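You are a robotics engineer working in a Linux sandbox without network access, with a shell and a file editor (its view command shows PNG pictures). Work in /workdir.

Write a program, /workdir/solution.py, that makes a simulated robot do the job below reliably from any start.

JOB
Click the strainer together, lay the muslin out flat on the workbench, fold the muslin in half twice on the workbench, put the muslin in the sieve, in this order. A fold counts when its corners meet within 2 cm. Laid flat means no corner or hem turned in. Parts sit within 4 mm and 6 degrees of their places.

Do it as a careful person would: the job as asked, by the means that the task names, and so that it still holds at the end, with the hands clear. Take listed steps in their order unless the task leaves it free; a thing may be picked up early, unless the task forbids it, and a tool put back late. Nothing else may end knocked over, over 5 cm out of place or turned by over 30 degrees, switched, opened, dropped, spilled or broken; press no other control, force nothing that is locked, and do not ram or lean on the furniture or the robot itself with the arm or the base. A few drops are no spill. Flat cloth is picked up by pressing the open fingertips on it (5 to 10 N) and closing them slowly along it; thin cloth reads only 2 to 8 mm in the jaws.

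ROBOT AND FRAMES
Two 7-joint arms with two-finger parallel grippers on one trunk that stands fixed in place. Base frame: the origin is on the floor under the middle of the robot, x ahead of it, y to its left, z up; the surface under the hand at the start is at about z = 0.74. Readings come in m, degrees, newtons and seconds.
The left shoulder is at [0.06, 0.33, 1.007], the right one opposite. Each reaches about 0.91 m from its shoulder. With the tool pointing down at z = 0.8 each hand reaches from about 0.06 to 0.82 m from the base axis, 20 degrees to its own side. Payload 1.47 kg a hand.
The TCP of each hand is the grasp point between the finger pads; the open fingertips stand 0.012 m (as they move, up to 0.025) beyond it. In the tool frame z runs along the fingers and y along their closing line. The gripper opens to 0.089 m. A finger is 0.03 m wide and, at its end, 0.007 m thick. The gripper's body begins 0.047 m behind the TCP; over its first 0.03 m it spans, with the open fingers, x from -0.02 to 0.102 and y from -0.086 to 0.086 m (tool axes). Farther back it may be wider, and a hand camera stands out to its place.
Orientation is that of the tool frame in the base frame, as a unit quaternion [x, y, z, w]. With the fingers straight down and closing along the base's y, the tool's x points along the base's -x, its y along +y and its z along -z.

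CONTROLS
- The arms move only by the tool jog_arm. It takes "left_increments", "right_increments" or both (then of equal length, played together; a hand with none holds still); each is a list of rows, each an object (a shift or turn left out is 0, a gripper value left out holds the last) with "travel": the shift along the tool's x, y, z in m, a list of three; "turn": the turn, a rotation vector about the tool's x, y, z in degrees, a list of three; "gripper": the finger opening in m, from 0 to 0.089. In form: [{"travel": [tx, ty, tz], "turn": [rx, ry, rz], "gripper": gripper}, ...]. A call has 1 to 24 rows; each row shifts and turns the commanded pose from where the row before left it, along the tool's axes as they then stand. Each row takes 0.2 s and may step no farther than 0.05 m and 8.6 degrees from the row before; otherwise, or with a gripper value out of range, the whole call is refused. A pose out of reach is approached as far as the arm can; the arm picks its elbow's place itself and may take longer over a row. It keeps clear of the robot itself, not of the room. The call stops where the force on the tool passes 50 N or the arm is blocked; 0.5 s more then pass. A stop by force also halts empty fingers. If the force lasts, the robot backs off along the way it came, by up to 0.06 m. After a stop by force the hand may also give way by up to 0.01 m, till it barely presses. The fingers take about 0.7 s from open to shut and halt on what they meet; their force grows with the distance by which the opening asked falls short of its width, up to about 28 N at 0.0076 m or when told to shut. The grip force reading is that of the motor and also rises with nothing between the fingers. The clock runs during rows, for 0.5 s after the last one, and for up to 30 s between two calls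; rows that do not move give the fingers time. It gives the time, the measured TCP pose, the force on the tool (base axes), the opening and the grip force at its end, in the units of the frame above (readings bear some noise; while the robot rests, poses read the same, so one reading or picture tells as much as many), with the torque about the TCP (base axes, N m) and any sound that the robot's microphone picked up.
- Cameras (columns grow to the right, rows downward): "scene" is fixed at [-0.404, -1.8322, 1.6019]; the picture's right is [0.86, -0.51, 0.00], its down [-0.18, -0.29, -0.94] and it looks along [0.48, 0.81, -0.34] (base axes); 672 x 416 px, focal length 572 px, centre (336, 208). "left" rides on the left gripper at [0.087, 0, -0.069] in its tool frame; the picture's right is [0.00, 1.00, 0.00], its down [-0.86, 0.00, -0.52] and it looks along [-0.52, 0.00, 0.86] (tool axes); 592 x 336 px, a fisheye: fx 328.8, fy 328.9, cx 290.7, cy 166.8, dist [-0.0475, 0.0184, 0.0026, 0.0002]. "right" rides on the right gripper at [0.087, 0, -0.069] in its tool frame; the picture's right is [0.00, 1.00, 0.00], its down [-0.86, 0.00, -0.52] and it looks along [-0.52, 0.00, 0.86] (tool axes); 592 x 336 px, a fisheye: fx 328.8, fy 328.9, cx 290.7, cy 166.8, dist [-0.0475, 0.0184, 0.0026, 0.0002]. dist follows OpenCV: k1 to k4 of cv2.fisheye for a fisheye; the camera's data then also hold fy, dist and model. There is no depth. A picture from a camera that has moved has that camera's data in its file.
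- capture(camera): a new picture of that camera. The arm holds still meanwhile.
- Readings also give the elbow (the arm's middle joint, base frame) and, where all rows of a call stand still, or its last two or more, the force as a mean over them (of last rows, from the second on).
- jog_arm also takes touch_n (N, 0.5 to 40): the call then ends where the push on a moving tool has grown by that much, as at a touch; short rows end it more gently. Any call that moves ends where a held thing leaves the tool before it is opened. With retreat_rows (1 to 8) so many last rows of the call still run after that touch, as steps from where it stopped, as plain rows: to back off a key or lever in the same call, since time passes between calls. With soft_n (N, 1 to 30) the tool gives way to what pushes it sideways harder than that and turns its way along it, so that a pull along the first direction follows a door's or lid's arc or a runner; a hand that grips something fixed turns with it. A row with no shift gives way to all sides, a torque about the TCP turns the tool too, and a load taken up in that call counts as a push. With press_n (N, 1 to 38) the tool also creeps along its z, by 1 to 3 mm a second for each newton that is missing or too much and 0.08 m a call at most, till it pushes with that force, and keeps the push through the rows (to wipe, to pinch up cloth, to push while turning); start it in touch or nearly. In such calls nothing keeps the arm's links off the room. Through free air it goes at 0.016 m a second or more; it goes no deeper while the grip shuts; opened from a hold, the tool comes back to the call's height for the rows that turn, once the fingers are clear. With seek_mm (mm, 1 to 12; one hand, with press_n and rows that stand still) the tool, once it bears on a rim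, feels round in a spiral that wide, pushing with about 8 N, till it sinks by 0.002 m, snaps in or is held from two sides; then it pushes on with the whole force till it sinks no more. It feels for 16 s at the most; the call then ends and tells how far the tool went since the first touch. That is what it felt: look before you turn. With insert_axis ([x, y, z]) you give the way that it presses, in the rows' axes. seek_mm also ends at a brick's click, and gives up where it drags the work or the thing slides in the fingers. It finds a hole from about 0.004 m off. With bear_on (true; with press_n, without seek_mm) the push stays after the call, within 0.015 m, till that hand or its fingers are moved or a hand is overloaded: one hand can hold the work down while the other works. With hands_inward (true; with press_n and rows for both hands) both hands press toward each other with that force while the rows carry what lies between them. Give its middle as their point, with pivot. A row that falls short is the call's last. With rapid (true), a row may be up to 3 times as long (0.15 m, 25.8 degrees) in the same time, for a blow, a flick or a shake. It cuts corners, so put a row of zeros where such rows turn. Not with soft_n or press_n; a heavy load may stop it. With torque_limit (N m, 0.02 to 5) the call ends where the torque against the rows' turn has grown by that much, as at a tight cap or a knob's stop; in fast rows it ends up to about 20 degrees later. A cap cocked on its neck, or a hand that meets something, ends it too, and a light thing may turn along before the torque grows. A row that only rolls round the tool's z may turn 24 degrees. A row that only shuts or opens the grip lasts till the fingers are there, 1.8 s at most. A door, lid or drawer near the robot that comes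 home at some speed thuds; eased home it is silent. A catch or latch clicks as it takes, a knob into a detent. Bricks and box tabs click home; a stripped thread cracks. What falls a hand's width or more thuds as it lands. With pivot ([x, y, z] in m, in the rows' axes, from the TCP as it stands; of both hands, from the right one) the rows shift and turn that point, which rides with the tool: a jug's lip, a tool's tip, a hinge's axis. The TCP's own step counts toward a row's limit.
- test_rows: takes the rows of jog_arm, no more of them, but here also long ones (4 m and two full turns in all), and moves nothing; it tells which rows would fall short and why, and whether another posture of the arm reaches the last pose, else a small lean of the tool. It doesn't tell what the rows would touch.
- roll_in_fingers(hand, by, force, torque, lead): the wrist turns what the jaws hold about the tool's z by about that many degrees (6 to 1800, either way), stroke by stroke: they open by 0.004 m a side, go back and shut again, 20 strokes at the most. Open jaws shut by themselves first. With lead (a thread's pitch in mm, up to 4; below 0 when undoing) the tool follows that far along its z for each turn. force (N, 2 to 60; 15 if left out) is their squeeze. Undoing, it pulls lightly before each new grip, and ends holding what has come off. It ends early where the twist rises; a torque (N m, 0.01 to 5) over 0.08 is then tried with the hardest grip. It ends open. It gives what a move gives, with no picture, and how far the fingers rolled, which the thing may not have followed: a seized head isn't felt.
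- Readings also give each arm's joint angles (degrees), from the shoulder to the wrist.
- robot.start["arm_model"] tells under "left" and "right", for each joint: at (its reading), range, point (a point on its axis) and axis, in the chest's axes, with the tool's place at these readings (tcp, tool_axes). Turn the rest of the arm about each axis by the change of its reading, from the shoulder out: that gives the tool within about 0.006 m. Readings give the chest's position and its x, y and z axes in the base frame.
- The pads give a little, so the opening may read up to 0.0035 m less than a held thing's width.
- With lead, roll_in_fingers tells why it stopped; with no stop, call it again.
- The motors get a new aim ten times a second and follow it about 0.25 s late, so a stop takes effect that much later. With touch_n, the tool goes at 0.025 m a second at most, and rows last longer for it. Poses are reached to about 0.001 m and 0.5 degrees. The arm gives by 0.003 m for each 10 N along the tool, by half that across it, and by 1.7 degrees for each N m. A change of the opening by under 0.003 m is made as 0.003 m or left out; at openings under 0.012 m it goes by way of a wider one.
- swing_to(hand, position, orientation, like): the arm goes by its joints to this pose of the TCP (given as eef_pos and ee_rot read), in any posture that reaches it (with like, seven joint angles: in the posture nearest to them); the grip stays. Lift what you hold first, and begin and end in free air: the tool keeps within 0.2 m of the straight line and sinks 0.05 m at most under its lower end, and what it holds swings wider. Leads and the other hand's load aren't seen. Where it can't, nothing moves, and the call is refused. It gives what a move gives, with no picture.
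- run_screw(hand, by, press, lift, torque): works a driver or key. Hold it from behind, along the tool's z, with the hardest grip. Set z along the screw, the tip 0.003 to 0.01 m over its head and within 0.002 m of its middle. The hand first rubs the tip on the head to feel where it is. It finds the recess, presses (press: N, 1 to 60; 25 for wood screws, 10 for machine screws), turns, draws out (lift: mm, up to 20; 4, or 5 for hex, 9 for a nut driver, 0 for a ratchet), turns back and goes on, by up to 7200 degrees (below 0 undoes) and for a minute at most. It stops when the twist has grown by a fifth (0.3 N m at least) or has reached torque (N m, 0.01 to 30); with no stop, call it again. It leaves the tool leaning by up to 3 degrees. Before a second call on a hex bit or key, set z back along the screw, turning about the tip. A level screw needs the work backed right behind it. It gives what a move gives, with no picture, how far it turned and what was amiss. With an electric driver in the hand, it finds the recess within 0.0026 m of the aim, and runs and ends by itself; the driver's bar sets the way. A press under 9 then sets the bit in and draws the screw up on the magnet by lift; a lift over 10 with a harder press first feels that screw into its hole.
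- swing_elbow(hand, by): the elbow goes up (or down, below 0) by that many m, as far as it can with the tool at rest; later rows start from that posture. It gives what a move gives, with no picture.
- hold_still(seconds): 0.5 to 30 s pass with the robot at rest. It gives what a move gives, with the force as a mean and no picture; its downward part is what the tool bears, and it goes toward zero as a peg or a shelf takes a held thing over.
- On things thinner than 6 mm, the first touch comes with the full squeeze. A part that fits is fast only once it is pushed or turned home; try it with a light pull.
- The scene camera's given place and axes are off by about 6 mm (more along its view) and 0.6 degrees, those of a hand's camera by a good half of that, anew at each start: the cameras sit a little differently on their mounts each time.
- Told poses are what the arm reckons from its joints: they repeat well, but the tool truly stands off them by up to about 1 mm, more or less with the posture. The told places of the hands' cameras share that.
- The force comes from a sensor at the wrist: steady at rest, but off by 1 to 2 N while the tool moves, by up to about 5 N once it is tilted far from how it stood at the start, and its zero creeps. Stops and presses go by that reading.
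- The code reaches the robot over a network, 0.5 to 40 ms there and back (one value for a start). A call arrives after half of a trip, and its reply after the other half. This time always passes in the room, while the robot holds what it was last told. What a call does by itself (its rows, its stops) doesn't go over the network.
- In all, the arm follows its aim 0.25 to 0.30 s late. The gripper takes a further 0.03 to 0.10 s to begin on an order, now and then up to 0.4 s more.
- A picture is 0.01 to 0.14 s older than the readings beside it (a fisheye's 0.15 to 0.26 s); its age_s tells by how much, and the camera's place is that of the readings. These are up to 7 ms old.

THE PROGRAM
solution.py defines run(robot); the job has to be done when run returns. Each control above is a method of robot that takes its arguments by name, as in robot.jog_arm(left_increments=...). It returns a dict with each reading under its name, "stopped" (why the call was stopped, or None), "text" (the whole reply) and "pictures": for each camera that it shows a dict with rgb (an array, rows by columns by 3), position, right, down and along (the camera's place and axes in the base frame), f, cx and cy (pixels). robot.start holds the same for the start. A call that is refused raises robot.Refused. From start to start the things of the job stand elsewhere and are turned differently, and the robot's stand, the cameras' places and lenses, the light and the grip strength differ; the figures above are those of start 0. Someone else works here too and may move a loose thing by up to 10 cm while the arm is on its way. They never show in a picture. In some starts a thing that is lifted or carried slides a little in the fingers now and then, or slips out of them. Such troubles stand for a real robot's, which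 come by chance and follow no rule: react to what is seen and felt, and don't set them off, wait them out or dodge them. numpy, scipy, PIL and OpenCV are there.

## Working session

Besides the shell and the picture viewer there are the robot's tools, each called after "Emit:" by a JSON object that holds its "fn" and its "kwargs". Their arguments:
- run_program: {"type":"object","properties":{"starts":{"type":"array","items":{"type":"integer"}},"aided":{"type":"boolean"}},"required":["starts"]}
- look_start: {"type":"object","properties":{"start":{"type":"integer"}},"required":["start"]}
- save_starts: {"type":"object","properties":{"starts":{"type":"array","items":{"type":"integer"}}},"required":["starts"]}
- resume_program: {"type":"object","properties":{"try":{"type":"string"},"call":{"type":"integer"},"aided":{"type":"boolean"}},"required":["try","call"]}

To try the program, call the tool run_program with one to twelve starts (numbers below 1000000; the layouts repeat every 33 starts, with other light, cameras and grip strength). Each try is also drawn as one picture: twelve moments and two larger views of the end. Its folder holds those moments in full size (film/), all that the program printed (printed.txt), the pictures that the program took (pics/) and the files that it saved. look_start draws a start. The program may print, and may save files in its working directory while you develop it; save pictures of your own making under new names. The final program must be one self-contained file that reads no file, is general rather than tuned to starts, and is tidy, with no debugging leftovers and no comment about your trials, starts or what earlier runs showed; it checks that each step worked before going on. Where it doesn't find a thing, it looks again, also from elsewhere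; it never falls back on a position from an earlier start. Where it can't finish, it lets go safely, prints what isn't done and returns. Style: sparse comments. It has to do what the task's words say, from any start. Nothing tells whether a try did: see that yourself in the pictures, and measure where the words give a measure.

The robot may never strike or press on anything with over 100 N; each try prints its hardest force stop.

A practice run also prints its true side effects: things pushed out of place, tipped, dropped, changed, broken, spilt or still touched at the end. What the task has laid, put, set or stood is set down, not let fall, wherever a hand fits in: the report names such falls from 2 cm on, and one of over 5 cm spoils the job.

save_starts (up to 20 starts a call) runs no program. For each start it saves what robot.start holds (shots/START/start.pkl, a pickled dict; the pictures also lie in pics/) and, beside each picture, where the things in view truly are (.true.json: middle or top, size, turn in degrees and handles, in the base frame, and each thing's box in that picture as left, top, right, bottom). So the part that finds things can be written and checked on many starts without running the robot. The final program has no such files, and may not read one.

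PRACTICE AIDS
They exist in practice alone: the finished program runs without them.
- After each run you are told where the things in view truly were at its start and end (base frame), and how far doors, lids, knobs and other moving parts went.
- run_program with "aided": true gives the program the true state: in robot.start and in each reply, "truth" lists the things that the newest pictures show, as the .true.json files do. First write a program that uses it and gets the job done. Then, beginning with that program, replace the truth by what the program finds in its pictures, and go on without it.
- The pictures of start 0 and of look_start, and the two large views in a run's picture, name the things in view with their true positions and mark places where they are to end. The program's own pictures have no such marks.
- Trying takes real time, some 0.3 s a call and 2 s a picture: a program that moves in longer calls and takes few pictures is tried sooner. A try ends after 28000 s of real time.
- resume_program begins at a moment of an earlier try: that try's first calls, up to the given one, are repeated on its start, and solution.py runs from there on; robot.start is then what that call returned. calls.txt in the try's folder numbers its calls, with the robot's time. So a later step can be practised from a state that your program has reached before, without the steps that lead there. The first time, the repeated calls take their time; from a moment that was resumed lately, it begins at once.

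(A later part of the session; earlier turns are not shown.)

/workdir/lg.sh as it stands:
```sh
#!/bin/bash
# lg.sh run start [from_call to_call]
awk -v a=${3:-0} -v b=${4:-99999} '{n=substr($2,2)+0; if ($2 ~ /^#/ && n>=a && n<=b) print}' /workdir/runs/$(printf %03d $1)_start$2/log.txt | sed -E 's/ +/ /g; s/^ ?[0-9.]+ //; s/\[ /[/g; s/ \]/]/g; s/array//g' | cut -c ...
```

Emit:
{"fn": "run_program", "kwargs": {"starts": [1059,1092,1125,1158,1042,1075,1108,1141], "aided": true}}

```text
start 1059: the program ran to its end; ended at 848 s after 500 calls; force stops 0; side effects: none; picture: runs/088_start1059/film.png
truly, at the start (base frame, m): catch basin middle [0.479, -0.273, 0.758], turned -87.0 degrees; mesh tray middle [0.651, 0.402, 0.773], turned 78.0 degrees; drain plug middle [0.355, 0.357, 0.757], turned -61.0 degrees; stand leg middle [0.456, 0.464, 0.79], turned 0.0 degrees; stand leg middle [0.359, 0.22, 0.781], turned 165.0 degrees; stand leg middle [0.51, 0.236, 0.79], turned 153.0 degrees; stand leg middle [0.356, 0.44, 0.751], turned -93.0 degrees; muslin middle [0.71, -0.287, 0.761], its own corners [[0.803, -0.225, 0.741], [0.767, -0.337, 0.741], [0.716, -0.436, 0.758], [0.587, -0.213, 0.766]], 34% lying open; workbench top [0.73, 0.3, 0.74], turned -90.0 degrees; sieve top [0.651, 0.402, 0.767], turned 78.0 degrees; strainer board middle [0.576, 0.352, 0.751], turned -94.0 degrees
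truly, at the end (base frame, m): catch basin middle [0.479, -0.325, 0.758], turned -90.0 degrees; mesh tray middle [0.48, -0.324, 0.84], turned 0.0 degrees; stand leg middle [0.397, -0.243, 0.787], turned -45.0 degrees; stand leg middle [0.561, -0.243, 0.787], turned -127.0 degrees; muslin middle [0.488, -0.324, 0.837], its own corners [[0.405, -0.254, 0.836], [0.414, -0.248, 0.835], [0.412, -0.244, 0.836], [0.408, -0.251, 0.836]], 27% lying open; workbench top [0.73, 0.3, 0.74], turned -90.0 degrees; sieve top [0.48, -0.324, 0.835], turned -90.0 degrees; strainer board middle [0.576, 0.352, 0.751], turned -94.0 degrees

start 1092: the program ran to its end; ended at 887 s after 520 calls; force stops 0; side effects: none; picture: runs/088_start1092/film.png
truly, at the start (base frame, m): catch basin middle [0.479, -0.273, 0.758], turned -87.0 degrees; mesh tray middle [0.652, 0.402, 0.773], turned 78.0 degrees; drain plug middle [0.355, 0.357, 0.757], turned -61.0 degrees; stand leg middle [0.457, 0.464, 0.79], turned 0.0 degrees; stand leg middle [0.359, 0.22, 0.781], turned 165.0 degrees; stand leg middle [0.51, 0.236, 0.79], turned 153.0 degrees; stand leg middle [0.357, 0.439, 0.751], turned -93.0 degrees; muslin middle [0.71, -0.287, 0.761], its own corners [[0.803, -0.225, 0.741], [0.767, -0.337, 0.741], [0.716, -0.437, 0.758], [0.587, -0.214, 0.766]], 34% lying open; workbench top [0.73, 0.3, 0.74], turned -90.0 degrees; sieve top [0.652, 0.402, 0.767], turned 78.0 degrees; strainer board middle [0.576, 0.352, 0.751], turned -94.0 degrees
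truly, at the end (base frame, m): catch basin middle [0.481, -0.324, 0.758], turned -90.0 degrees; mesh tray middle [0.482, -0.324, 0.84], turned 0.0 degrees; stand leg middle [0.4, -0.242, 0.787], turned -45.0 degrees; stand leg middle [0.399, -0.406, 0.787], turned 108.0 degrees; stand leg middle [0.564, -0.243, 0.787], turned 68.0 degrees; muslin middle [0.488, -0.324, 0.837], its own corners [[0.402, -0.258, 0.835], [0.411, -0.249, 0.835], [0.415, -0.245, 0.836], [0.405, -0.254, 0.836]], 28% lying open; workbench top [0.73, 0.3, 0.74], turned -90.0 degrees; sieve top [0.482, -0.324, 0.835], turned -90.0 degrees; strainer board middle [0.576, 0.352, 0.751], turned -94.0 degrees
trying again: the fingers met the basin

start 1125: the program ran to its end; ended at 1063 s after 593 calls; force stops 2, the hardest at 54 N; side effects: none; picture: runs/088_start1125/film.png
truly, at the start (base frame, m): catch basin middle [0.479, -0.273, 0.758], turned -87.0 degrees; mesh tray middle [0.651, 0.402, 0.773], turned 78.0 degrees; drain plug middle [0.355, 0.357, 0.757], turned -61.0 degrees; stand leg middle [0.456, 0.464, 0.79], turned 0.0 degrees; stand leg middle [0.359, 0.22, 0.781], turned 165.0 degrees; stand leg middle [0.51, 0.236, 0.79], turned 153.0 degrees; stand leg middle [0.356, 0.44, 0.751], turned -93.0 degrees; muslin middle [0.71, -0.287, 0.761], its own corners [[0.803, -0.225, 0.741], [0.767, -0.337, 0.741], [0.716, -0.436, 0.758], [0.587, -0.213, 0.766]], 34% lying open; workbench top [0.73, 0.3, 0.74], turned -90.0 degrees; sieve top [0.651, 0.402, 0.767], turned 78.0 degrees; strainer board middle [0.576, 0.352, 0.751], turned -94.0 degrees
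truly, at the end (base frame, m): catch basin middle [0.506, -0.397, 0.758], turned -121.0 degrees; mesh tray middle [0.506, -0.398, 0.84], turned -31.0 degrees; stand leg middle [0.477, -0.285, 0.787], turned -76.0 degrees; stand leg middle [0.535, -0.51, 0.787], turned 120.0 degrees; stand leg middle [0.394, -0.426, 0.787], turned 77.0 degrees; stand leg middle [0.618, -0.368, 0.787], turned 38.0 degrees; muslin middle [0.609, -0.2, 0.755], its own corners [[0.629, -0.329, 0.742], [0.636, -0.07, 0.743], [0.651, -0.323, 0.741], [0.629, -0.126, 0.742]], 22% lying open; sieve top [0.506, -0.398, 0.835], turned -121.0 degrees; strainer board middle [0.576, 0.352, 0.751], turned -94.0 degrees
trying again: the muslin still hangs on the basin
trying again: stopped in row 7 (right hand): the force on the tool passed its limit at 54 N (the readings are from after the stop) (hand on the other arm); the commanded pose is now the measured one
EXC AssertionError()

start 1158: the program ran to its end; ended at 858 s after 500 calls; force stops 0; side effects: none; picture: runs/088_start1158/film.png
truly, at the start (base frame, m): catch basin middle [0.479, -0.273, 0.758], turned -87.0 degrees; mesh tray middle [0.651, 0.402, 0.773], turned 78.0 degrees; drain plug middle [0.355, 0.357, 0.757], turned -61.0 degrees; stand leg middle [0.456, 0.464, 0.79], turned 0.0 degrees; stand leg middle [0.359, 0.22, 0.781], turned 165.0 degrees; stand leg middle [0.51, 0.236, 0.79], turned 153.0 degrees; stand leg middle [0.356, 0.44, 0.751], turned -93.0 degrees; muslin middle [0.71, -0.287, 0.761], its own corners [[0.803, -0.225, 0.741], [0.767, -0.337, 0.741], [0.716, -0.436, 0.758], [0.587, -0.213, 0.766]], 34% lying open; workbench top [0.73, 0.3, 0.74], turned -90.0 degrees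; sieve top [0.651, 0.402, 0.767], turned 78.0 degrees; strainer board middle [0.576, 0.352, 0.751], turned -94.0 degrees
truly, at the end (base frame, m): catch basin middle [0.479, -0.323, 0.758], turned -90.0 degrees; mesh tray middle [0.48, -0.322, 0.84], turned 0.0 degrees; stand leg middle [0.396, -0.241, 0.787], turned -45.0 degrees; stand leg middle [0.56, -0.24, 0.787], turned 70.0 degrees; muslin middle [0.486, -0.321, 0.837], its own corners [[0.403, -0.249, 0.837], [0.417, -0.244, 0.835], [0.414, -0.238, 0.836], [0.407, -0.243, 0.837]], 27% lying open; workbench top [0.73, 0.3, 0.74], turned -90.0 degrees; sieve top [0.48, -0.322, 0.835], turned -90.0 degrees; strainer board middle [0.576, 0.352, 0.751], turned -94.0 degrees

start 1042: the program ran to its end; ended at 1048 s after 628 calls; force stops 0; side effects: none; picture: runs/088_start1042/film.png
truly, at the start (base frame, m): catch basin middle [0.48, -0.321, 0.758], turned -89.0 degrees; mesh tray middle [0.645, 0.272, 0.773], turned -98.0 degrees; drain plug middle [0.361, 0.417, 0.757], turned -50.0 degrees; stand leg middle [0.444, 0.417, 0.79], turned -126.0 degrees; stand leg middle [0.453, 0.331, 0.79], turned 116.0 degrees; stand leg middle [0.442, 0.167, 0.781], turned -161.0 degrees; stand leg middle [0.4, 0.255, 0.79], turned -88.0 degrees; muslin middle [0.711, -0.337, 0.761], its own corners [[0.803, -0.274, 0.741], [0.767, -0.387, 0.741], [0.716, -0.485, 0.761], [0.59, -0.268, 0.756]], 33% lying open; workbench top [0.73, 0.25, 0.74], turned -90.0 degrees; sieve top [0.645, 0.272, 0.767], turned -98.0 degrees; strainer board middle [0.562, 0.322, 0.751], turned -93.0 degrees
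truly, at the end (base frame, m): catch basin middle [0.48, -0.375, 0.758], turned -90.0 degrees; mesh tray middle [0.481, -0.374, 0.84], turned 180.0 degrees; drain plug middle [0.48, -0.375, 0.763], turned -109.0 degrees; stand leg middle [0.562, -0.293, 0.787], turned -171.0 degrees; stand leg middle [0.398, -0.293, 0.787], turned 86.0 degrees; stand leg middle [0.398, -0.457, 0.787], turned 169.0 degrees; stand leg middle [0.562, -0.457, 0.787], turned -119.0 degrees; muslin middle [0.483, -0.377, 0.837], its own corners [[0.397, -0.314, 0.836], [0.409, -0.294, 0.835], [0.416, -0.29, 0.839], [0.398, -0.307, 0.837]], 27% lying open; workbench top [0.73, 0.25, 0.74], turned -90.0 degrees; sieve top [0.481, -0.374, 0.835], turned -90.0 degrees; strainer board middle [0.562, 0.322, 0.751], turned -93.0 degrees
trying again: the tray has moved
trying again: the muslin is not in the fingers
trying again: stopped in row 3 (right hand): the held thing left the tool; the commanded pose is now the measured one

start 1075: the program ran to its end; ended at 866 s after 510 calls; force stops 0; side effects: none; picture: runs/088_start1075/film.png
truly, at the start (base frame, m): catch basin middle [0.48, -0.321, 0.758], turned -89.0 degrees; mesh tray middle [0.645, 0.272, 0.773], turned -98.0 degrees; drain plug middle [0.361, 0.417, 0.757], turned -50.0 degrees; stand leg middle [0.444, 0.417, 0.79], turned -126.0 degrees; stand leg middle [0.453, 0.331, 0.79], turned 116.0 degrees; stand leg middle [0.442, 0.167, 0.781], turned -161.0 degrees; stand leg middle [0.4, 0.255, 0.79], turned -88.0 degrees; muslin middle [0.711, -0.337, 0.761], its own corners [[0.803, -0.274, 0.741], [0.767, -0.387, 0.741], [0.716, -0.485, 0.761], [0.59, -0.268, 0.756]], 33% lying open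; workbench top [0.73, 0.25, 0.74], turned -90.0 degrees; sieve top [0.645, 0.272, 0.767], turned -98.0 degrees; strainer board middle [0.562, 0.322, 0.751], turned -93.0 degrees
truly, at the end (base frame, m): catch basin middle [0.479, -0.374, 0.758], turned -90.0 degrees; mesh tray middle [0.48, -0.373, 0.84], turned -90.0 degrees; stand leg middle [0.561, -0.292, 0.787], turned -170.0 degrees; stand leg middle [0.397, -0.292, 0.787], turned 86.0 degrees; muslin middle [0.485, -0.374, 0.837], its own corners [[0.399, -0.307, 0.837], [0.409, -0.296, 0.835], [0.41, -0.296, 0.836], [0.405, -0.301, 0.838]], 27% lying open; workbench top [0.73, 0.25, 0.74], turned -90.0 degrees; sieve top [0.48, -0.373, 0.835], turned -90.0 degrees; strainer board middle [0.562, 0.322, 0.751], turned -93.0 degrees

start 1108: the program ran to its end; ended at 954 s after 573 calls; force stops 0; side effects: none; picture: runs/088_start1108/film.png
truly, at the start (base frame, m): catch basin middle [0.48, -0.321, 0.758], turned -89.0 degrees; mesh tray middle [0.645, 0.272, 0.773], turned -98.0 degrees; drain plug middle [0.361, 0.417, 0.757], turned -50.0 degrees; stand leg middle [0.444, 0.417, 0.79], turned -126.0 degrees; stand leg middle [0.453, 0.331, 0.79], turned 116.0 degrees; stand leg middle [0.442, 0.167, 0.781], turned -161.0 degrees; stand leg middle [0.4, 0.255, 0.79], turned -88.0 degrees; muslin middle [0.711, -0.337, 0.761], its own corners [[0.803, -0.274, 0.741], [0.767, -0.387, 0.741], [0.716, -0.485, 0.761], [0.59, -0.268, 0.756]], 33% lying open; workbench top [0.73, 0.25, 0.74], turned -90.0 degrees; sieve top [0.645, 0.272, 0.767], turned -98.0 degrees; strainer board middle [0.562, 0.322, 0.751], turned -93.0 degrees
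truly, at the end (base frame, m): catch basin middle [0.479, -0.375, 0.758], turned -90.0 degrees; mesh tray middle [0.48, -0.374, 0.84], turned -90.0 degrees; stand leg middle [0.561, -0.292, 0.787], turned -171.0 degrees; stand leg middle [0.397, -0.293, 0.787], turned 86.0 degrees; stand leg middle [0.398, -0.457, 0.787], turned 169.0 degrees; stand leg middle [0.562, -0.456, 0.787], turned -110.0 degrees; muslin middle [0.484, -0.379, 0.839], its own corners [[0.405, -0.299, 0.835], [0.418, -0.298, 0.837], [0.402, -0.308, 0.837], [0.4, -0.312, 0.837]], 27% lying open; sieve top [0.48, -0.374, 0.835], turned -90.0 degrees; strainer board middle [0.562, 0.322, 0.751], turned -93.0 degrees
trying again: stopped in row 24 (left hand): the held thing left the tool; the commanded pose is now the measured one

start 1141: the program ran to its end; ended at 1410 s after 818 calls; force stops 0; side effects: none; picture: runs/088_start1141/film.png
truly, at the start (base frame, m): catch basin middle [0.48, -0.321, 0.758], turned -89.0 degrees; mesh tray middle [0.645, 0.272, 0.773], turned -98.0 degrees; drain plug middle [0.361, 0.417, 0.757], turned -50.0 degrees; stand leg middle [0.444, 0.417, 0.79], turned -126.0 degrees; stand leg middle [0.453, 0.331, 0.79], turned 116.0 degrees; stand leg middle [0.442, 0.167, 0.781], turned -161.0 degrees; stand leg middle [0.4, 0.255, 0.79], turned -88.0 degrees; muslin middle [0.711, -0.337, 0.761], its own corners [[0.803, -0.274, 0.741], [0.767, -0.387, 0.741], [0.716, -0.485, 0.761], [0.59, -0.268, 0.756]], 33% lying open; workbench top [0.73, 0.25, 0.74], turned -90.0 degrees; sieve top [0.645, 0.272, 0.767], turned -98.0 degrees; strainer board middle [0.562, 0.322, 0.751], turned -93.0 degrees
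truly, at the end (base frame, m): catch basin middle [0.432, -0.383, 0.758], turned -90.0 degrees; mesh tray middle [0.432, -0.385, 0.84], turned -90.0 degrees; stand leg middle [0.35, -0.301, 0.787], turned -171.0 degrees; stand leg middle [0.514, -0.302, 0.787], turned 43.0 degrees; muslin middle [0.498, -0.014, 0.744], its own corners [[0.471, -0.123, 0.741], [0.381, 0.18, 0.741], [0.689, 0.092, 0.753], [0.579, -0.17, 0.741]], 77% lying open; workbench top [0.73, 0.25, 0.74], turned -90.0 degrees; sieve top [0.432, -0.385, 0.835], turned -90.0 degrees; strainer board middle [0.562, 0.322, 0.751], turned -93.0 degrees
trying again: stopped in row 12 (left hand): the held thing left the tool; the commanded pose is now the measured one
trying again: stopped in row 8 (left hand): the held thing left the tool; the commanded pose is now the measured one
trying again: stopped in row 15 (left hand): the held thing left the tool; the commanded pose is now the measured one
trying again: the leg slipped out
trying again: the muslin is not in the fingers
trying again: the left hand fell short
trying again: the muslin is not in the fingers
EXC AssertionError()
```

```bash
cd /workdir; cat cl.sh; for s in 1141 1042 1108; do echo == $s; W=200 ./lg.sh 88 $s | grep "CLOTH\|PRINT\|STATE\|hem \|taut\|corners" | sed 's/top.*//' | awk '/STATE/{f=1} f' | head -48; done
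```

```text
#!/bin/bash
# cl.sh run start [from to]: cloth log and pictures
W=240 ./lg.sh "$@" | grep -v ' \. [lr] '
python3 t19.py $1 $2 $(./lg.sh "$@" | awk '/CLOTH look/{print substr($1,2)} /CLOTH snap/{print "s" substr($1,2)}' | tail -${N:-12})
== 1141
#572 STATE None
#572 corners [([800, -264], -130, 0.23), ([688, -494], 119, 0.08), ([780, -412], 101, 0.11), ([602, -280], -51, 0.09), ([810, -362], 173, 0.39), ([674, -262], -64, 0.47)]
#572 hem [0.602 -0.28 0.74] [0.688 -0.494 0.74] 21.893673141728414 1.6901791564951494
#584 CLOTH look [0.583 -0.005] [0.323 0.27] yaw -10.6 area 0.553 [5. 13. 41. 135.] [[716, -52, 741], [724, -123, 741], [398, -106, 741], [460, 155, 742]] 
#584 STATE None
#584 corners [([726, -120], 148, 0.02), ([402, -104], 32, 0.08), ([464, 154], -62, 0.09), ([712, -42], -154, 0.42)]
#584 hem [0.402 -0.104 0.74] [0.726 -0.12 0.74] 87.17287542183874 0.18398078856830807
#590 PRINT trying again: the muslin is not in the fingers
#608 CLOTH look [0.58 -0.004] [0.305 0.248] yaw -6.9 area 0.522 [1. 10. 10. 118.] [[715, -50, 741], [715, -135, 741], [411, -109, 768], [449, 137, 743]] 
#608 STATE None
#608 corners [([414, -108], 37, 0.04), ([718, -132], 149, 0.08), ([452, 134], -55, 0.08), ([714, -56], 180, 0.36)]
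#608 hem [0.414 -0.108 0.74] [0.718 -0.132 0.74] 85.48601154199872 0.25135163864680576
#618 taut 0.1191
#619 CLOTH snap [[587, -129, 797], [567, -144, 1062], [575, 162, 1127], [583, 123, 833]] 
#627 CLOTH look [0.464 -0.009] [0.286 0.26] yaw -90.0 area 0.638 [0. 26. 0. 6.] [[597, -146, 741], [334, -147, 678], [298, 135, 669], [516, 135, 742]] 
#641 CLOTH look [0.495 -0.01] [0.324 0.322] yaw -90.0 area 0.867 [0. 41. 0. 28.] [[659, -144, 741], [326, -171, 740], [302, 148, 722], [570, 141, 742]] 
#653 CLOTH look [0.542 0.006] [0.338 0.332] yaw 6.0 area 0.918 [8. 2. 2. 59.] [[724, -143, 741], [392, -172, 741], [361, 149, 748], [636, 142, 742]] 
#653 STATE None
#653 corners [([358, 152], -38, 0.25), ([726, -140], 143, 0.06), ([398, -172], 50, 0.1), ([692, 126], -138, 0.2), ([640, 140], -88, 0.36)]
#653 hem [0.398 -0.172 0.74] [0.726 -0.14 0.74] 95.57219780396383 0.17631552867319294
#653 hem [0.358 0.152 0.74] [0.398 -0.172 0.74] 7.037940763184679 0.38763702294058333
#667 CLOTH before scoop [[653, -176, 741], [319, -161, 736], [328, 162, 744], [615, 133, 745]] 
#674 CLOTH snap [[653, -177, 741], [324, -160, 759], [333, 162, 746], [615, 133, 746]] 
#678 taut 0.14750000000000002
#679 CLOTH snap [[589, -182, 772], [580, -169, 1107], [589, 166, 1082], [604, 130, 763]] 
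#688 CLOTH look [0.556 -0.097] [0.344 0.228] yaw -10.6 area 0.473 [14. 119. 28. 39.] [[647, -197, 751], [364, -162, 741], [630, -127, 743], [666, -27, 741]] 
#688 STATE None
#688 corners [([738, -60], -170, 0.02), ([682, -224], 129, 0.04), ([370, -162], 25, 0.08), ([654, 0], -86, 0.26), ([708, -122], 149, 0.47)]
#688 hem [0.37 -0.162 0.74] [0.682 -0.224 0.74] 78.76071580030236 0.22707639113025097
#689 PRINT trying again: the left hand fell short
#708 CLOTH look [0.555 -0.096] [0.344 0.228] yaw -10.8 area 0.473 [14. 119. 28. 38.] [[647, -197, 751], [364, -162, 741], [630, -127, 743], [666, -27, 741]] 
#708 STATE None
#708 corners [([678, -226], 123, 0.04), ([368, -160], 21, 0.07), ([736, -58], -167, 0.09), ([652, 0], -84, 0.27), ([712, -116], 151, 0.46)]
#708 hem [0.368 -0.16 0.74] [0.678 -0.226 0.74] 77.98099754545547 0.22047240700387072
#718 taut 0.14639999999999997
#719 CLOTH snap [[584, -107, 1065], [580, 166, 1053], [595, 36, 836], [571, -122, 949]] 
#727 CLOTH look [0.401 -0.026] [0.299 0.269] yaw 67.3 area 0.530 [54. 115. 2. 2.] [[363, -101, 741], [321, 172, 696], [583, 60, 746], [400, -130, 741]] 
#733 CLOTH look [0.402 -0.026] [0.298 0.266] yaw 67.5 area 0.525 [54. 111. 2. 6.] [[363, -101, 741], [321, 172, 696], [583, 60, 746], [400, -130, 741]] 
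#744 CLOTH look [0.43 -0.023] [0.333 0.32] yaw -22.8 area 0.710 [119. 9. 74. 4.] [[383, -103, 741], [338, 180, 741], [646, 58, 745], [439, -137, 741]] 
#755 CLOTH look [0.493 -0.025] [0.327 0.326] yaw -23.5 area 0.780 [76. 8. 75. 3.] [[428, -98, 741], [405, 186, 741], [710, 57, 744], [498, -150, 741]] 
#755 STATE None
#755 corners [([706, 58], -159, 0.03), ([406, 182], -68, 0.06), ([352, -130], 35, 0.05), ([486, -200], 84, 0.34), ([594, -150], 130, 0.42)]
#755 hem [0.406 0.182 0.74] [0.352 -0.13 0.74] -9.819300638757909 0.20704562436832957
#769 CLOTH before scoop [[417, -106, 741], [322, 160, 739], [649, 100, 744], [496, -149, 741]] 
#776 CLOTH snap [[413, -107, 743], [325, 159, 758], [645, 97, 744], [489, -148, 741]] 
#780 taut 0.15655
#781 CLOTH snap [[564, -131, 1002], [581, 177, 1105], [597, 83, 782], [555, -209, 871]] 
#789 CLOTH look [0.481 -0.025] [0.338 0.335] yaw -15.4 area 0.835 [104. 9. 33. 2.] [[470, -135, 741], [363, 172, 741], [690, 90, 745], [569, -188, 741]] 
== 1042
#349 STATE None
#349 corners [([800, -262], -128, 0.12), ([696, -494], 124, 0.07), ([598, -304], -50, 0.12), ([782, -412], 103, 0.13), ([812, -362], 174, 0.38)]
#349 hem [0.598 -0.304 0.74] [0.696 -0.494 0.74] 27.28420729362307 1.7681430999156316
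#361 CLOTH look [0.569 0.008] [0.328 0.257] yaw -18.4 area 0.587 [5. 22. 22. 117.] [[717, -55, 741], [689, -146, 741], [372, -58, 741], [480, 146, 741]] 
#361 STATE None
#361 corners [([376, -58], 22, 0.03), ([476, 172], -73, 0.08), ([690, -144], 126, 0.12), ([716, -52], -173, 0.23)]
#361 hem [0.376 -0.058 0.74] [0.69 -0.144 0.74] 74.68314017912331 0.21630062015301726
#367 PRINT trying again: the muslin is not in the fingers
#385 CLOTH look [0.572 0.006] [0.309 0.254] yaw -18.8 area 0.568 [3. 14. 6. 109.] [[716, -54, 741], [676, -161, 741], [383, -63, 765], [479, 149, 741]] 
#385 STATE None
#385 corners [([386, -62], 22, 0.03), ([472, 164], -70, 0.05), ([678, -158], 120, 0.08), ([714, -56], 173, 0.2)]
#385 hem [0.386 -0.062 0.74] [0.678 -0.158 0.74] 71.80083494695461 0.19448984231309865
#392 PRINT trying again: s
#410 CLOTH look [0.576 0.009] [0.316 0.236] yaw -21.5 area 0.500 [44. 17. 6. 105.] [[717, -53, 741], [675, -159, 741], [438, -66, 778], [479, 151, 741]] 
#410 STATE None
#410 corners [([674, -156], 108, 0.08), ([430, -60], 36, 0.07), ([468, 160], -64, 0.11), ([714, -58], 177, 0.29)]
#410 hem [0.43 -0.06 0.74] [0.674 -0.156 0.74] 68.5232090204596 1.402435626162049
#421 CLOTH look [0.609 -0.136] [0.331 0.324] yaw -27.9 area 0.860 [16. 7. 33. 60.] [[801, -127, 741], [678, -362, 741], [399, -204, 764], [540, 81, 748]] 
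#427 CLOTH look [0.609 -0.138] [0.336 0.324] yaw -28.7 area 0.894 [16. 5. 1. 58.] [[801, -127, 741], [678, -362, 741], [399, -204, 764], [540, 81, 748]] 
#427 STATE None
#427 corners [([678, -360], 108, 0.05), ([798, -126], 172, 0.02), ([398, -204], 16, 0.04), ([538, 80], -68, 0.05)]
#427 hem [0.538 0.08 0.74] [0.398 -0.204 0.74] -26.241349652157794 0.15750972700286225
#441 CLOTH before scoop [[661, 135, 741], [641, -194, 741], [325, -162, 765], [328, 159, 750]] 
#448 CLOTH snap [[658, 138, 741], [641, -194, 741], [323, -164, 763], [330, 159, 753]] 
#452 taut 0.1442
#453 CLOTH snap [[595, 142, 764], [588, -186, 774], [582, -171, 1111], [581, 165, 1099]] 
#461 CLOTH look [0.534 -0.01] [0.342 0.335] yaw 88.9 area 1.011 [2. 10. 12. 2.] [[704, 147, 741], [694, -186, 741], [364, -170, 752], [369, 164, 744]] 
#461 STATE 0
#473 CLOTH look [0.494 0.006] [0.344 0.324] yaw 89.3 area 0.987 [2. 7. 12. 0.] [[660, 164, 741], [655, -169, 741], [323, -158, 751], [324, 176, 744]] 
#476 CLOTH before scoop [[660, 164, 741], [655, -169, 741], [323, -158, 751], [324, 176, 744]] 
#483 CLOTH snap [[655, 166, 741], [654, -168, 741], [324, -157, 759], [326, 174, 757]] 
#487 CLOTH snap [[653, 166, 741], [655, -167, 741], [633, -170, 766], [649, 165, 766]] 
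#494 CLOTH look [0.572 0.002] [0.338 0.169] yaw 88.5 area 0.506 [3. 7. 4. 3.] [[653, 166, 741], [655, -167, 741], [644, -170, 741], [661, 166, 742]] 
#494 STATE 1
#506 CLOTH look [0.536 -0.] [0.338 0.171] yaw -1.1 area 0.508 [3. 7. 8. 3.] [[375, 83, 741], [706, 81, 741], [708, 71, 741], [374, 89, 742]] 
#517 CLOTH look [0.493 -0.117] [0.32 0.17] yaw 0.8 area 0.484 [4. 2. 5. 4.] [[323, -35, 740], [650, -28, 741], [652, -39, 741], [323, -30, 741]] 
#520 CLOTH before scoop [[323, -35, 740], [650, -28, 741], [652, -39, 741], [323, -30, 741]] 
#526 CLOTH snap [[320, -38, 741], [650, -28, 741], [652, -39, 741], [320, -35, 741]] 
#530 CLOTH snap [[639, -32, 761], [659, -31, 741], [662, -42, 741], [642, -28, 761]] 
#537 CLOTH look [0.576 -0.114] [0.172 0.168] yaw -90.0 area 0.255 [10. 6. 2. 7.] [[643, -29, 743], [659, -31, 741], [662, -42, 741], [647, -26, 742]] 
#542 CLOTH look [0.575 -0.113] [0.17 0.17] yaw -90.0 area 0.255 [7. 6. 2. 8.] [[643, -29, 743], [659, -31, 741], [662, -42, 741], [647, -26, 742]] 
#542 STATE 2
#570 CLOTH look [0.576 -0.114] [0.172 0.168] yaw -90.0 area 0.255 [9. 6. 0. 7.] [[643, -29, 743], [659, -31, 741], [662, -42, 741], [647, -26, 742]] 
#575 CLOTH look [0.575 -0.113] [0.17 0.17] yaw -90.0 area 0.255 [8. 6. 2. 8.] [[643, -29, 743], [659, -31, 741], [662, -42, 741], [647, -26, 742]] 
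#587 CLOTH look [0.479 -0.002] [0.173 0.167] yaw 48.2 area 0.255 [8. 8. 3. 7.] [[372, -22, 743], [362, -6, 741], [367, 4, 741], [368, -20, 742]] 
#598 CLOTH look [0.422 -0.051] [0.171 0.167] yaw 44.3 area 0.247 [7. 32. 3. 6.] [[314, -64, 743], [307, -48, 731], [311, -38, 740], [309, -63, 742]] 
#607 CLOTH before scoop [[314, -64, 743], [307, -48, 731], [311, -38, 740], [309, -63, 742]] 
#613 CLOTH snap [[321, -62, 770], [319, -46, 769], [319, -38, 769], [321, -60, 770]] 
== 1108
#351 STATE None
#351 corners [([800, -264], -126, 0.15), ([696, -490], 116, 0.1), ([592, -316], -38, 0.1), ([780, -412], 100, 0.13), ([640, -280], -40, 0.44)]
#351 hem [0.592 -0.316 0.74] [0.696 -0.49 0.74] 30.866809451137073 1.7454862548364136
#363 CLOTH look [0.566 0.003] [0.315 0.24] yaw -23.2 area 0.523 [4. 16. 33. 114.] [[698, -71, 741], [680, -133, 741], [370, -41, 741], [487, 144, 741]] 
#363 STATE None
#363 corners [([488, 166], -94, 0.03), ([376, -42], 19, 0.01), ([680, -130], 138, 0.15), ([694, -70], 179, 0.24)]
#363 hem [0.376 -0.042 0.74] [0.68 -0.13 0.74] 73.85566121971652 0.30276917715115964
#373 taut 0.12785
#374 CLOTH snap [[592, -154, 800], [555, -139, 1065], [580, 170, 1097], [610, 120, 811]] 
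#382 CLOTH look [0.462 -0.012] [0.333 0.275] yaw 87.4 area 0.797 [4. 20. 8. 2.] [[589, -185, 741], [317, -150, 672], [307, 164, 692], [601, 147, 750]] 
#394 CLOTH look [0.493 -0.007] [0.346 0.334] yaw -4.1 area 1.002 [24. 2. 2. 9.] [[654, -184, 741], [320, -157, 741], [337, 168, 748], [667, 147, 749]] 
#406 CLOTH look [0.561 -0.01] [0.335 0.333] yaw 87.4 area 1.002 [1. 10. 2. 2.] [[719, -183, 741], [385, -158, 743], [402, 169, 748], [732, 146, 749]] 
#406 STATE 0
#418 CLOTH look [0.492 -0.002] [0.334 0.322] yaw 89.6 area 0.978 [1. 9. 6. 0.] [[653, -171, 741], [318, -156, 741], [320, 168, 748], [652, 161, 749]] 
#421 CLOTH before scoop [[653, -171, 741], [318, -156, 741], [320, 168, 748], [652, 161, 749]] 
#428 CLOTH snap [[653, -170, 741], [325, -154, 759], [324, 169, 756], [650, 162, 749]] 
#432 CLOTH snap [[654, -169, 741], [630, -162, 764], [641, 163, 766], [650, 162, 750]] 
#439 CLOTH look [0.57 -0.002] [0.336 0.164] yaw -90.0 area 0.505 [3. 6. 3. 2.] [[654, -169, 741], [639, -167, 742], [653, 163, 745], [653, 162, 744]] 
#439 STATE 1
#450 CLOTH look [0.535 0.001] [0.338 0.166] yaw -1.5 area 0.499 [4. 10. 6. 4.] [[704, 83, 741], [702, 68, 742], [376, 90, 744], [376, 91, 743]] 
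#461 CLOTH look [0.492 -0.113] [0.326 0.169] yaw 1.9 area 0.487 [3. 5. 7. 9.] [[646, -20, 741], [646, -36, 742], [323, -33, 744], [323, -31, 743]] 
#464 CLOTH before scoop [[646, -20, 741], [646, -36, 742], [323, -33, 744], [323, -31, 743]] 
#470 CLOTH snap [[646, -20, 741], [646, -36, 742], [322, -36, 751], [321, -35, 746]] 
#474 CLOTH snap [[648, -21, 741], [648, -36, 742], [637, -22, 749], [633, -22, 748]] 
#481 CLOTH look [0.569 -0.11] [0.167 0.167] yaw -87.2 area 0.251 [7. 3. 4. 3.] [[648, -21, 741], [648, -36, 742], [636, -22, 744], [632, -21, 743]] 
#486 CLOTH look [0.568 -0.11] [0.169 0.165] yaw 2.8 area 0.249 [6. 5. 5. 4.] [[648, -21, 741], [648, -36, 742], [636, -22, 744], [632, -21, 743]] 
#486 STATE 2
#514 CLOTH look [0.569 -0.11] [0.168 0.167] yaw 2.7 area 0.251 [4. 8. 3. 3.] [[648, -21, 741], [648, -36, 742], [636, -22, 744], [632, -21, 743]] 
#519 CLOTH look [0.569 -0.111] [0.168 0.166] yaw 2.6 area 0.250 [5. 4. 6. 4.] [[648, -21, 741], [648, -36, 742], [636, -22, 744], [632, -21, 743]] 
#532 CLOTH look [0.477 -0.001] [0.169 0.163] yaw 48.8 area 0.249 [5. 6. 5. 5.] [[359, -8, 741], [370, 3, 742], [369, -17, 743], [371, -20, 743]] 
#543 CLOTH look [0.422 -0.051] [0.169 0.164] yaw 44.2 area 0.244 [5. 28. 6. 5.] [[304, -49, 740], [315, -39, 742], [313, -59, 743], [314, -62, 743]] 
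#552 CLOTH before scoop [[304, -49, 740], [315, -39, 742], [313, -59, 743], [314, -62, 743]] 
#558 CLOTH snap [[320, -46, 767], [323, -38, 763], [321, -57, 767], [319, -62, 769]] 
#563 CLOTH snap [[424, -314, 876], [433, -311, 872], [417, -324, 876], [412, -326, 879]] 
#571 CLOTH sieve [[405, -299, 835], [418, -298, 837], [402, -308, 837], [400, -312, 837]] 
```

```bash
cd /workdir && for s in "87 1023" "87 1032" "88 1059" "88 1092" "88 1158" "88 1075"; do echo == $s; W=200 ./lg.sh $s | grep "CLOTH\|PRINT\|STATE\|hem \|taut\|corners" | sed 's/top.*//' | awk '/STATE/{f=1} f{print} /STATE 0/{exit}' ; done; N=8 ./cl.sh 88 1141 560 680 >/dev/null
```

```text
== 87 1023
#260 STATE None
#260 corners [([770, -436], 136, 0.08), ([846, -216], -121, 0.03), ([632, -226], -37, 0.13), ([832, -360], 102, 0.13), ([862, -316], 170, 0.33), ([624, -284], -7, 0.45)]
#260 hem [0.846 -0.216 0.74] [0.632 -0.226 0.74] -87.32457334397088 1.612565858119394
#272 CLOTH look [0.654 -0.012] [0.328 0.316] yaw -90.0 area 0.616 [27. 165. 0. 51.] [[786, -48, 741], [814, -113, 741], [494, -176, 741], [525, 155, 741]] 
#272 STATE None
#272 corners [([496, -176], 47, 0.06), ([528, 152], -62, 0.13), ([812, -112], 161, 0.17)]
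#272 hem [0.528 0.152 0.74] [0.496 -0.176 0.74] -5.572197803963803 0.27129629085648493
#286 CLOTH before scoop [[681, 56, 741], [697, -132, 741], [370, -164, 740], [370, 164, 738]] 
#293 CLOTH snap [[680, 57, 741], [696, -132, 741], [375, -162, 757], [376, 159, 761]] 
#297 taut 0.14565
#298 CLOTH snap [[648, 155, 774], [622, -148, 772], [631, -170, 1104], [630, 168, 1106]] 
#306 CLOTH look [0.58 0.008] [0.34 0.338] yaw 2.5 area 1.010 [1. 5. 12. 2.] [[741, 179, 741], [746, -148, 741], [415, -168, 741], [408, 165, 741]] 
#306 STATE 0
== 87 1032
#258 STATE None
#258 corners [([696, -214], -136, 0.23), ([612, -438], 130, 0.07), ([482, -224], -38, 0.04), ([678, -362], 101, 0.11), ([704, -308], 177, 0.37), ([474, -284], -10, 0.43)]
#258 hem [0.482 -0.224 0.74] [0.612 -0.438 0.74] 31.277702866866434 1.6229890679528198
#270 CLOTH look [0.512 -0.011] [0.334 0.292] yaw -90.0 area 0.629 [6. 122. 2. 72.] [[615, -31, 741], [660, -85, 741], [362, -178, 741], [369, 157, 741]] 
#270 STATE None
#270 corners [([366, -176], 43, 0.05), ([658, -96], 164, 0.1), ([374, 156], -52, 0.08)]
#270 hem [0.374 0.156 0.74] [0.366 -0.176 0.74] -1.3803540734444368 0.16865258827247037
#284 CLOTH before scoop [[544, 73, 741], [551, -143, 741], [222, -169, 740], [223, 164, 740]] 
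#291 CLOTH snap [[541, 76, 741], [551, -143, 741], [228, -170, 757], [227, 161, 757]] 
#295 taut 0.14175
#296 CLOTH snap [[498, 154, 768], [485, -150, 769], [483, -173, 1103], [482, 166, 1104]] 
#304 CLOTH look [0.434 -0.003] [0.336 0.334] yaw 0.0 area 1.008 [3. 3. 10. 4.] [[600, 164, 741], [596, -164, 741], [265, -170, 741], [265, 163, 741]] 
#304 STATE 0
== 88 1059
#298 STATE None
#298 corners [([800, -216], -137, 0.25), ([568, -200], -39, 0.07), ([692, -438], 114, 0.09), ([780, -362], 101, 0.12), ([810, -312], 175, 0.28)]
#298 hem [0.568 -0.2 0.74] [0.692 -0.438 0.74] 27.519892430950165 1.5663308751435094
#310 CLOTH look [0.605 -0.017] [0.332 0.315] yaw 87.6 area 0.622 [58. 3. 164. 18.] [[734, -48, 741], [761, -118, 741], [439, -175, 741], [471, 157, 741]] 
#310 STATE None
#310 corners [([442, -174], 41, 0.03), ([474, 154], -62, 0.08), ([758, -118], 162, 0.15), ([734, -56], -158, 0.35)]
#310 hem [0.474 0.154 0.74] [0.442 -0.174 0.74] -5.572197803963775 0.17070221730734392
#324 CLOTH before scoop [[634, 52, 741], [650, -137, 741], [322, -167, 741], [321, 163, 739]] 
#331 CLOTH snap [[632, 53, 741], [649, -137, 741], [326, -165, 756], [325, 158, 759]] 
#335 taut 0.14475
#336 CLOTH snap [[597, 150, 772], [569, -151, 771], [581, -173, 1104], [580, 164, 1105]] 
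#344 CLOTH look [0.532 0.003] [0.338 0.333] yaw 3.0 area 1.002 [2. 6. 10. 2.] [[691, 177, 741], [700, -152, 741], [369, -171, 741], [358, 158, 741]] 
#344 STATE 0
== 88 1092
#318 STATE None
#318 corners [([802, -220], -153, 0.05), ([562, -212], -41, 0.02), ([690, -440], 114, 0.08), ([788, -354], 108, 0.11), ([810, -308], 179, 0.32)]
#318 hem [0.802 -0.22 0.74] [0.562 -0.212 0.74] -91.9091524329964 1.4096525790310488
#330 CLOTH look [0.603 -0.015] [0.33 0.31] yaw -90.0 area 0.616 [16. 159. 0. 58.] [[734, -35, 741], [763, -104, 741], [447, -181, 741], [462, 153, 743]] 
#330 STATE None
#330 corners [([448, -180], 45, 0.03), ([464, 150], -50, 0.07), ([758, -106], 168, 0.1), ([732, -40], -164, 0.29)]
#330 hem [0.464 0.15 0.74] [0.448 -0.18 0.74] -2.7758034487831083 0.14320014629889125
#344 CLOTH before scoop [[636, 52, 741], [651, -135, 741], [324, -166, 740], [325, 165, 743]] 
#351 CLOTH snap [[635, 52, 741], [651, -135, 741], [326, -164, 755], [330, 162, 754]] 
#355 taut 0.14445
#356 CLOTH snap [[599, 151, 764], [573, -155, 769], [581, -171, 1103], [581, 169, 1099]] 
#364 CLOTH look [0.534 -0.001] [0.336 0.334] yaw 0.0 area 1.004 [0. 4. 8. 0.] [[703, 167, 741], [696, -161, 741], [365, -168, 741], [366, 167, 743]] 
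#364 STATE 0
== 88 1158
#298 STATE None
#298 corners [([798, -214], -131, 0.11), ([704, -436], 118, 0.09), ([780, -360], 97, 0.11), ([590, -208], -35, 0.27), ([810, -314], 173, 0.35)]
#298 hem [0.704 -0.436 0.74] [0.798 -0.214 0.74] 157.0510627190767 1.7179192483588395
#310 CLOTH look [0.601 0.001] [0.324 0.313] yaw -89.3 area 0.629 [14. 152. 0. 57.] [[730, -17, 741], [761, -92, 741], [444, -166, 741], [457, 162, 759]] 
#310 STATE None
#310 corners [([446, -162], 45, 0.03), ([758, -92], 168, 0.09), ([732, -22], -168, 0.17), ([460, 162], -57, 0.16)]
#310 hem [0.46 0.162 0.74] [0.446 -0.162 0.74] -2.474204468170427 0.264871646445604
#324 CLOTH before scoop [[635, 58, 741], [652, -122, 741], [324, -165, 740], [321, 165, 743]] 
#331 CLOTH snap [[633, 60, 741], [649, -126, 741], [327, -163, 756], [325, 158, 760]] 
#335 taut 0.14525
#336 CLOTH snap [[600, 157, 772], [579, -153, 770], [583, -171, 1103], [582, 166, 1106]] 
#344 CLOTH look [0.533 0.007] [0.338 0.335] yaw 2.4 area 1.003 [1. 3. 9. 7.] [[691, 178, 741], [699, -153, 741], [368, -170, 741], [360, 162, 744]] 
#344 STATE 0
== 88 1075
#297 STATE None
#297 corners [([802, -266], -136, 0.21), ([596, -278], -50, 0.06), ([778, -412], 100, 0.11), ([664, -482], 101, 0.14), ([810, -360], 174, 0.36)]
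#297 hem [0.596 -0.278 0.74] [0.664 -0.482 0.74] 18.434948822922024 1.7052234536244857
#309 CLOTH look [0.599 -0.01] [0.334 0.284] yaw -89.4 area 0.600 [6. 143. 2. 44.] [[720, -39, 741], [744, -119, 741], [456, -176, 741], [460, 159, 741]] 
#309 STATE None
#309 corners [([460, -178], 45, 0.03), ([742, -122], 167, 0.06), ([716, -42], 178, 0.21), ([464, 156], -56, 0.09)]
#309 hem [0.464 0.156 0.74] [0.46 -0.178 0.74] -0.6861441978352332 0.1691160529664536
#323 CLOTH before scoop [[630, 59, 741], [650, -130, 741], [320, -167, 741], [317, 165, 734]] 
#330 CLOTH snap [[626, 65, 741], [650, -129, 741], [324, -167, 756], [322, 160, 765]] 
#334 taut 0.14305
#335 CLOTH snap [[597, 156, 778], [569, -147, 771], [579, -172, 1104], [579, 167, 1111]] 
#343 CLOTH look [0.528 0.002] [0.334 0.334] yaw 3.0 area 0.999 [2. 4. 8. 7.] [[684, 180, 741], [699, -148, 741], [368, -171, 741], [352, 161, 741]] 
#343 STATE 0
```

View /workdir/tmp/a.png

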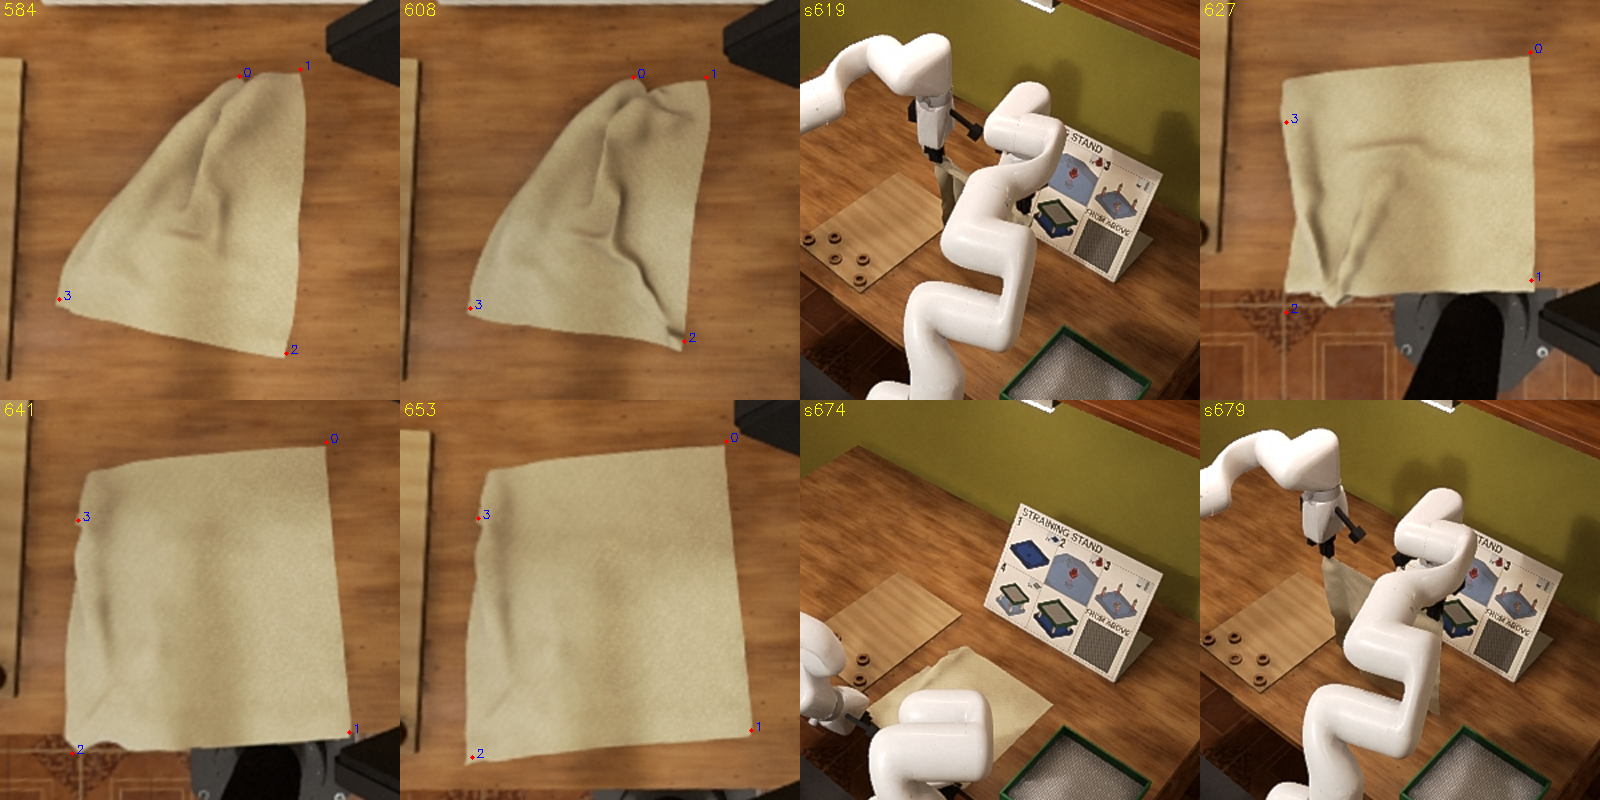

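```bash
cd /workdir && W=200 ./lg.sh 88 1141 38 80 | grep -v "CHECK\|patch"; cat raw.py; cat xb.sh mkstate.py; cat x3.py
```

```text
#38 rim 0.33 0.14
#38 rim 0.26 0.15
#38 front 0.3310175069563418 side -0.49822443951454404 board [0.563 0.3225 0.74] -2.5810170198093663
#38 draped 3744 463
#39 . r [0.6164 -0.3264 0.8362] [-33 43 45 89 -29 74 17] F [0.4, -0.1, 0.2] g 0.0701 0.1 
#40 . r [0.6154 -0.3263 0.7738] [-32 48 41 91 -32 67 18] F [0.4, 0.5, 0.2] g 0.0701 0.0 {'touch_n': 4}
#41 . r [0.6155 -0.3264 0.774] [-32 48 42 91 -32 67 18] F [0.7, 0.5, 0.2] g 0.0019 27.5 
#41 free 0.0019
#42 CLOTH snap [[803, -274, 741], [767, -387, 741], [686, -487, 766], [590, -280, 757]] top 0.802 open 0.31 sides [119 131 228 214]
#43 . r [0.6159 -0.3256 0.8159] [-32 44 44 90 -30 71 18] F [0.4, 0.6, 0.3] g 0.0019 27.6 
#44 CLOTH snap [[803, -274, 741], [767, -387, 741], [673, -486, 768], [593, -298, 747]] top 0.827 open 0.28 sides [119 139 205 211]
#45 . l [0.4764 -0.2131 0.8721] [52 51 1 58 -1 72 -126] F [0.2, 0.0, -0.5] g 0.089 0.2 
#47 before drag [2.1195 0.1928 0.] 0.9545454545454546
#48 . l [0.4779 -0.2149 0.8109] [52 54 1 61 -1 64 -126] F [-0.1, 0.1, 0.1] g 0.0365 0.0 
#49 . l [0.4776 -0.2135 0.7835] [52 56 0 63 0 61 -127] F [-0.4, -0.4, -0.3] g 0.0365 0.0 {'touch_n': 6}
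#50 . l [0.4778 -0.2132 0.7834] [52 56 0 63 0 61 -127] F [-0.1, 0.7, 0.1] g 0.0038 26.1 
#51 . l [0.428 -0.2145 0.7835] [56 49 1 76 0 56 -122] F [0.3, -0.3, -0.3] g 0.0038 26.3 
#52 . l [0.4282 -0.2147 0.7837] [55 49 1 75 0 56 -122] F [0.2, 0.0, -0.1] g 0.0358 0.1 
#53 . l [0.4271 -0.2141 0.8638] [55 43 2 72 -1 65 -122] F [0.2, 0.2, -0.4] g 0.0358 0.0 
#54 CLOTH snap [[803, -274, 741], [767, -387, 741], [672, -486, 767], [586, -307, 742]] top 0.827 open 0.28 sides [119 140 200 219]
#55 . l [0.3644 0.3751 0.9945] [19 -37 -23 142 -14 73 -10] F [-0.1, -0.2, 0.0] g 0.089 0.0 
#56 . l [0.3585 0.4285 1.0007] [13 -36 -25 140 -15 74 -3] F [0.3, 0.1, -0.4] g 0.089 0.1 
#57 . r [0.6364 -0.326 0.7762] [-29 51 41 84 -32 70 17] F [0.3, 0.4, 0.0] g 0.0019 27.8 
#58 . r [0.6363 -0.3258 0.7762] [-29 51 41 84 -32 70 18] F [0.3, 0.3, 0.1] g 0.04 0.0 
#59 . r [0.6355 -0.3255 0.8566] [-31 45 45 82 -29 78 16] F [0.3, 0.8, 0.0] g 0.04 0.0 
#60 . r [0.5167 -0.3276 0.9212] [-44 -18 49 150 41 16 -30] F [0.1, 0.8, 0.5] g 0.089 0.1 
#63 CLOTH snap [[804, -274, 741], [767, -387, 741], [691, -495, 746], [596, -277, 742]] top 0.802 open 0.31 sides [119 132 238 208]
#64 . r [0.342 -0.3218 1.0926] [-33 -72 18 152 31 70 -26] F [0.2, 0.6, 0.2] g 0.089 0.1 
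#67 . r [0.4301 -0.322 0.9599] [-79 -53 63 133 46 82 81] F [0.0, 0.6, 0.4] g 0.089 0.0 
#70 . r [0.4304 -0.3222 0.9602] [-58 -31 52 135 26 68 -22] F [0.4, 0.3, -0.1] g 0.089 0.0 
#73 . r [0.4306 -0.3218 0.9596] [-34 -22 32 137 13 63 -131] F [0.6, 0.4, 0.1] g 0.089 0.1 
#75 draped 0 0
#76 . l [0.3604 0.4288 1.0004] [13 -36 -25 140 -15 73 -4] F [0.3, 0.1, -0.2] g 0.089 0.0 
#77 . r [0.4335 -0.4299 0.8736] [-64 -12 49 142 13 47 -26] F [0.2, 0.5, 0.4] g 0.089 0.0 
#79 before drag [2.633 -0.174 0.] 0.8974358974358975
#80 . r [0.4334 -0.43 0.8099] [-67 1 52 146 -2 34 -15] F [0.4, 0.4, 0.1] g 0.0358 0.0 
# raw.py run start:id ...
import sys,glob,pickle,cv2,numpy as np
n=int(sys.argv[1]); ims=[]
for a in sys.argv[2:]:
    s,i=a.split(':'); f=glob.glob('runs/%03d_start%s/cap_%03d_*.pkl'%(n,s,int(i)))[0]
    im=np.ascontiguousarray(np.array(pickle.load(open(f,'rb'))[0]['rgb'])[...,::-1].astype(np.uint8)); im=cv2.resize(im,(592,336))
    cv2.putText(im,a,(5,20),0,0.6,(0,255,255),2); ims.append(im)
W=3 if len(ims)>4 else 2
while len(ims)%W: ims.append(ims[0]*0)
cv2.imwrite('tmp/a.png',np.vstack([np.hstack(ims[i:i+W]) for i in range(0,len(ims),W)]))
#!/bin/bash
# xb.sh start file [python overrides]
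cd /workdir; printf 'START = %s\n%s\n' "$1" "$3" > tmp/over.py; ./build.sh state.py $2 tmp/over.py
import sys,base64,zlib
from vt import *
out=pickle.load(open('tmp/states.pkl','rb')) if os.path.exists('tmp/states.pkl') else {}
for a in sys.argv[1:]:
    n,s=map(int,a.split('_')); r=Run(n,s); rig,b,L=rebuild(r)
    out[s]=dict(floor=b.floor,front=b.front,side=b.side,board=(b.board.p,b.board.R),cam={h:(r.cam[h].offset,r.cam[h].wood) for h in HANDS})
    print(a,b.front,b.side)
pickle.dump(out,open('tmp/states.pkl','wb'))
open('state.py','w').write('_STATE = %r\n'%base64.b64encode(zlib.compress(pickle.dumps(out),9))+'''
def restore(robot):
    import base64, zlib
    rig = Rig(robot); b = Bench(rig); robot.capture(camera='scene'); robot.capture(camera='right')
    S = _pk.loads(zlib.decompress(base64.b64decode(_STATE))); s = S[START]
    b.floor, b.front, b.side, b.board = s['floor'], s['front'], s['side'], Body(PLANK, *s['board'])
    for a in rig.arms: a.camera.offset, a.camera.wood = s['cam'][a.name]
    t = _S['all']['mesh tray']; R = spin(wrap(t['yaw'], 90))
    b.tray, b.basin = Body(TRAY, xyz(t['centre'], BENCH + TRAY_SEAT), R), Body(BASIN, xyz(t['centre'], BENCH), R)
    return rig, b, Muslin(rig, b)
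''')
FOLDED, TURNED = 0, 0
def run(robot):
    rig, b, m = restore(robot)
    m.folds, m.turned = FOLDED, TURNED
    any(attempt(rig, m.advance, 2) for _ in range(8))
```

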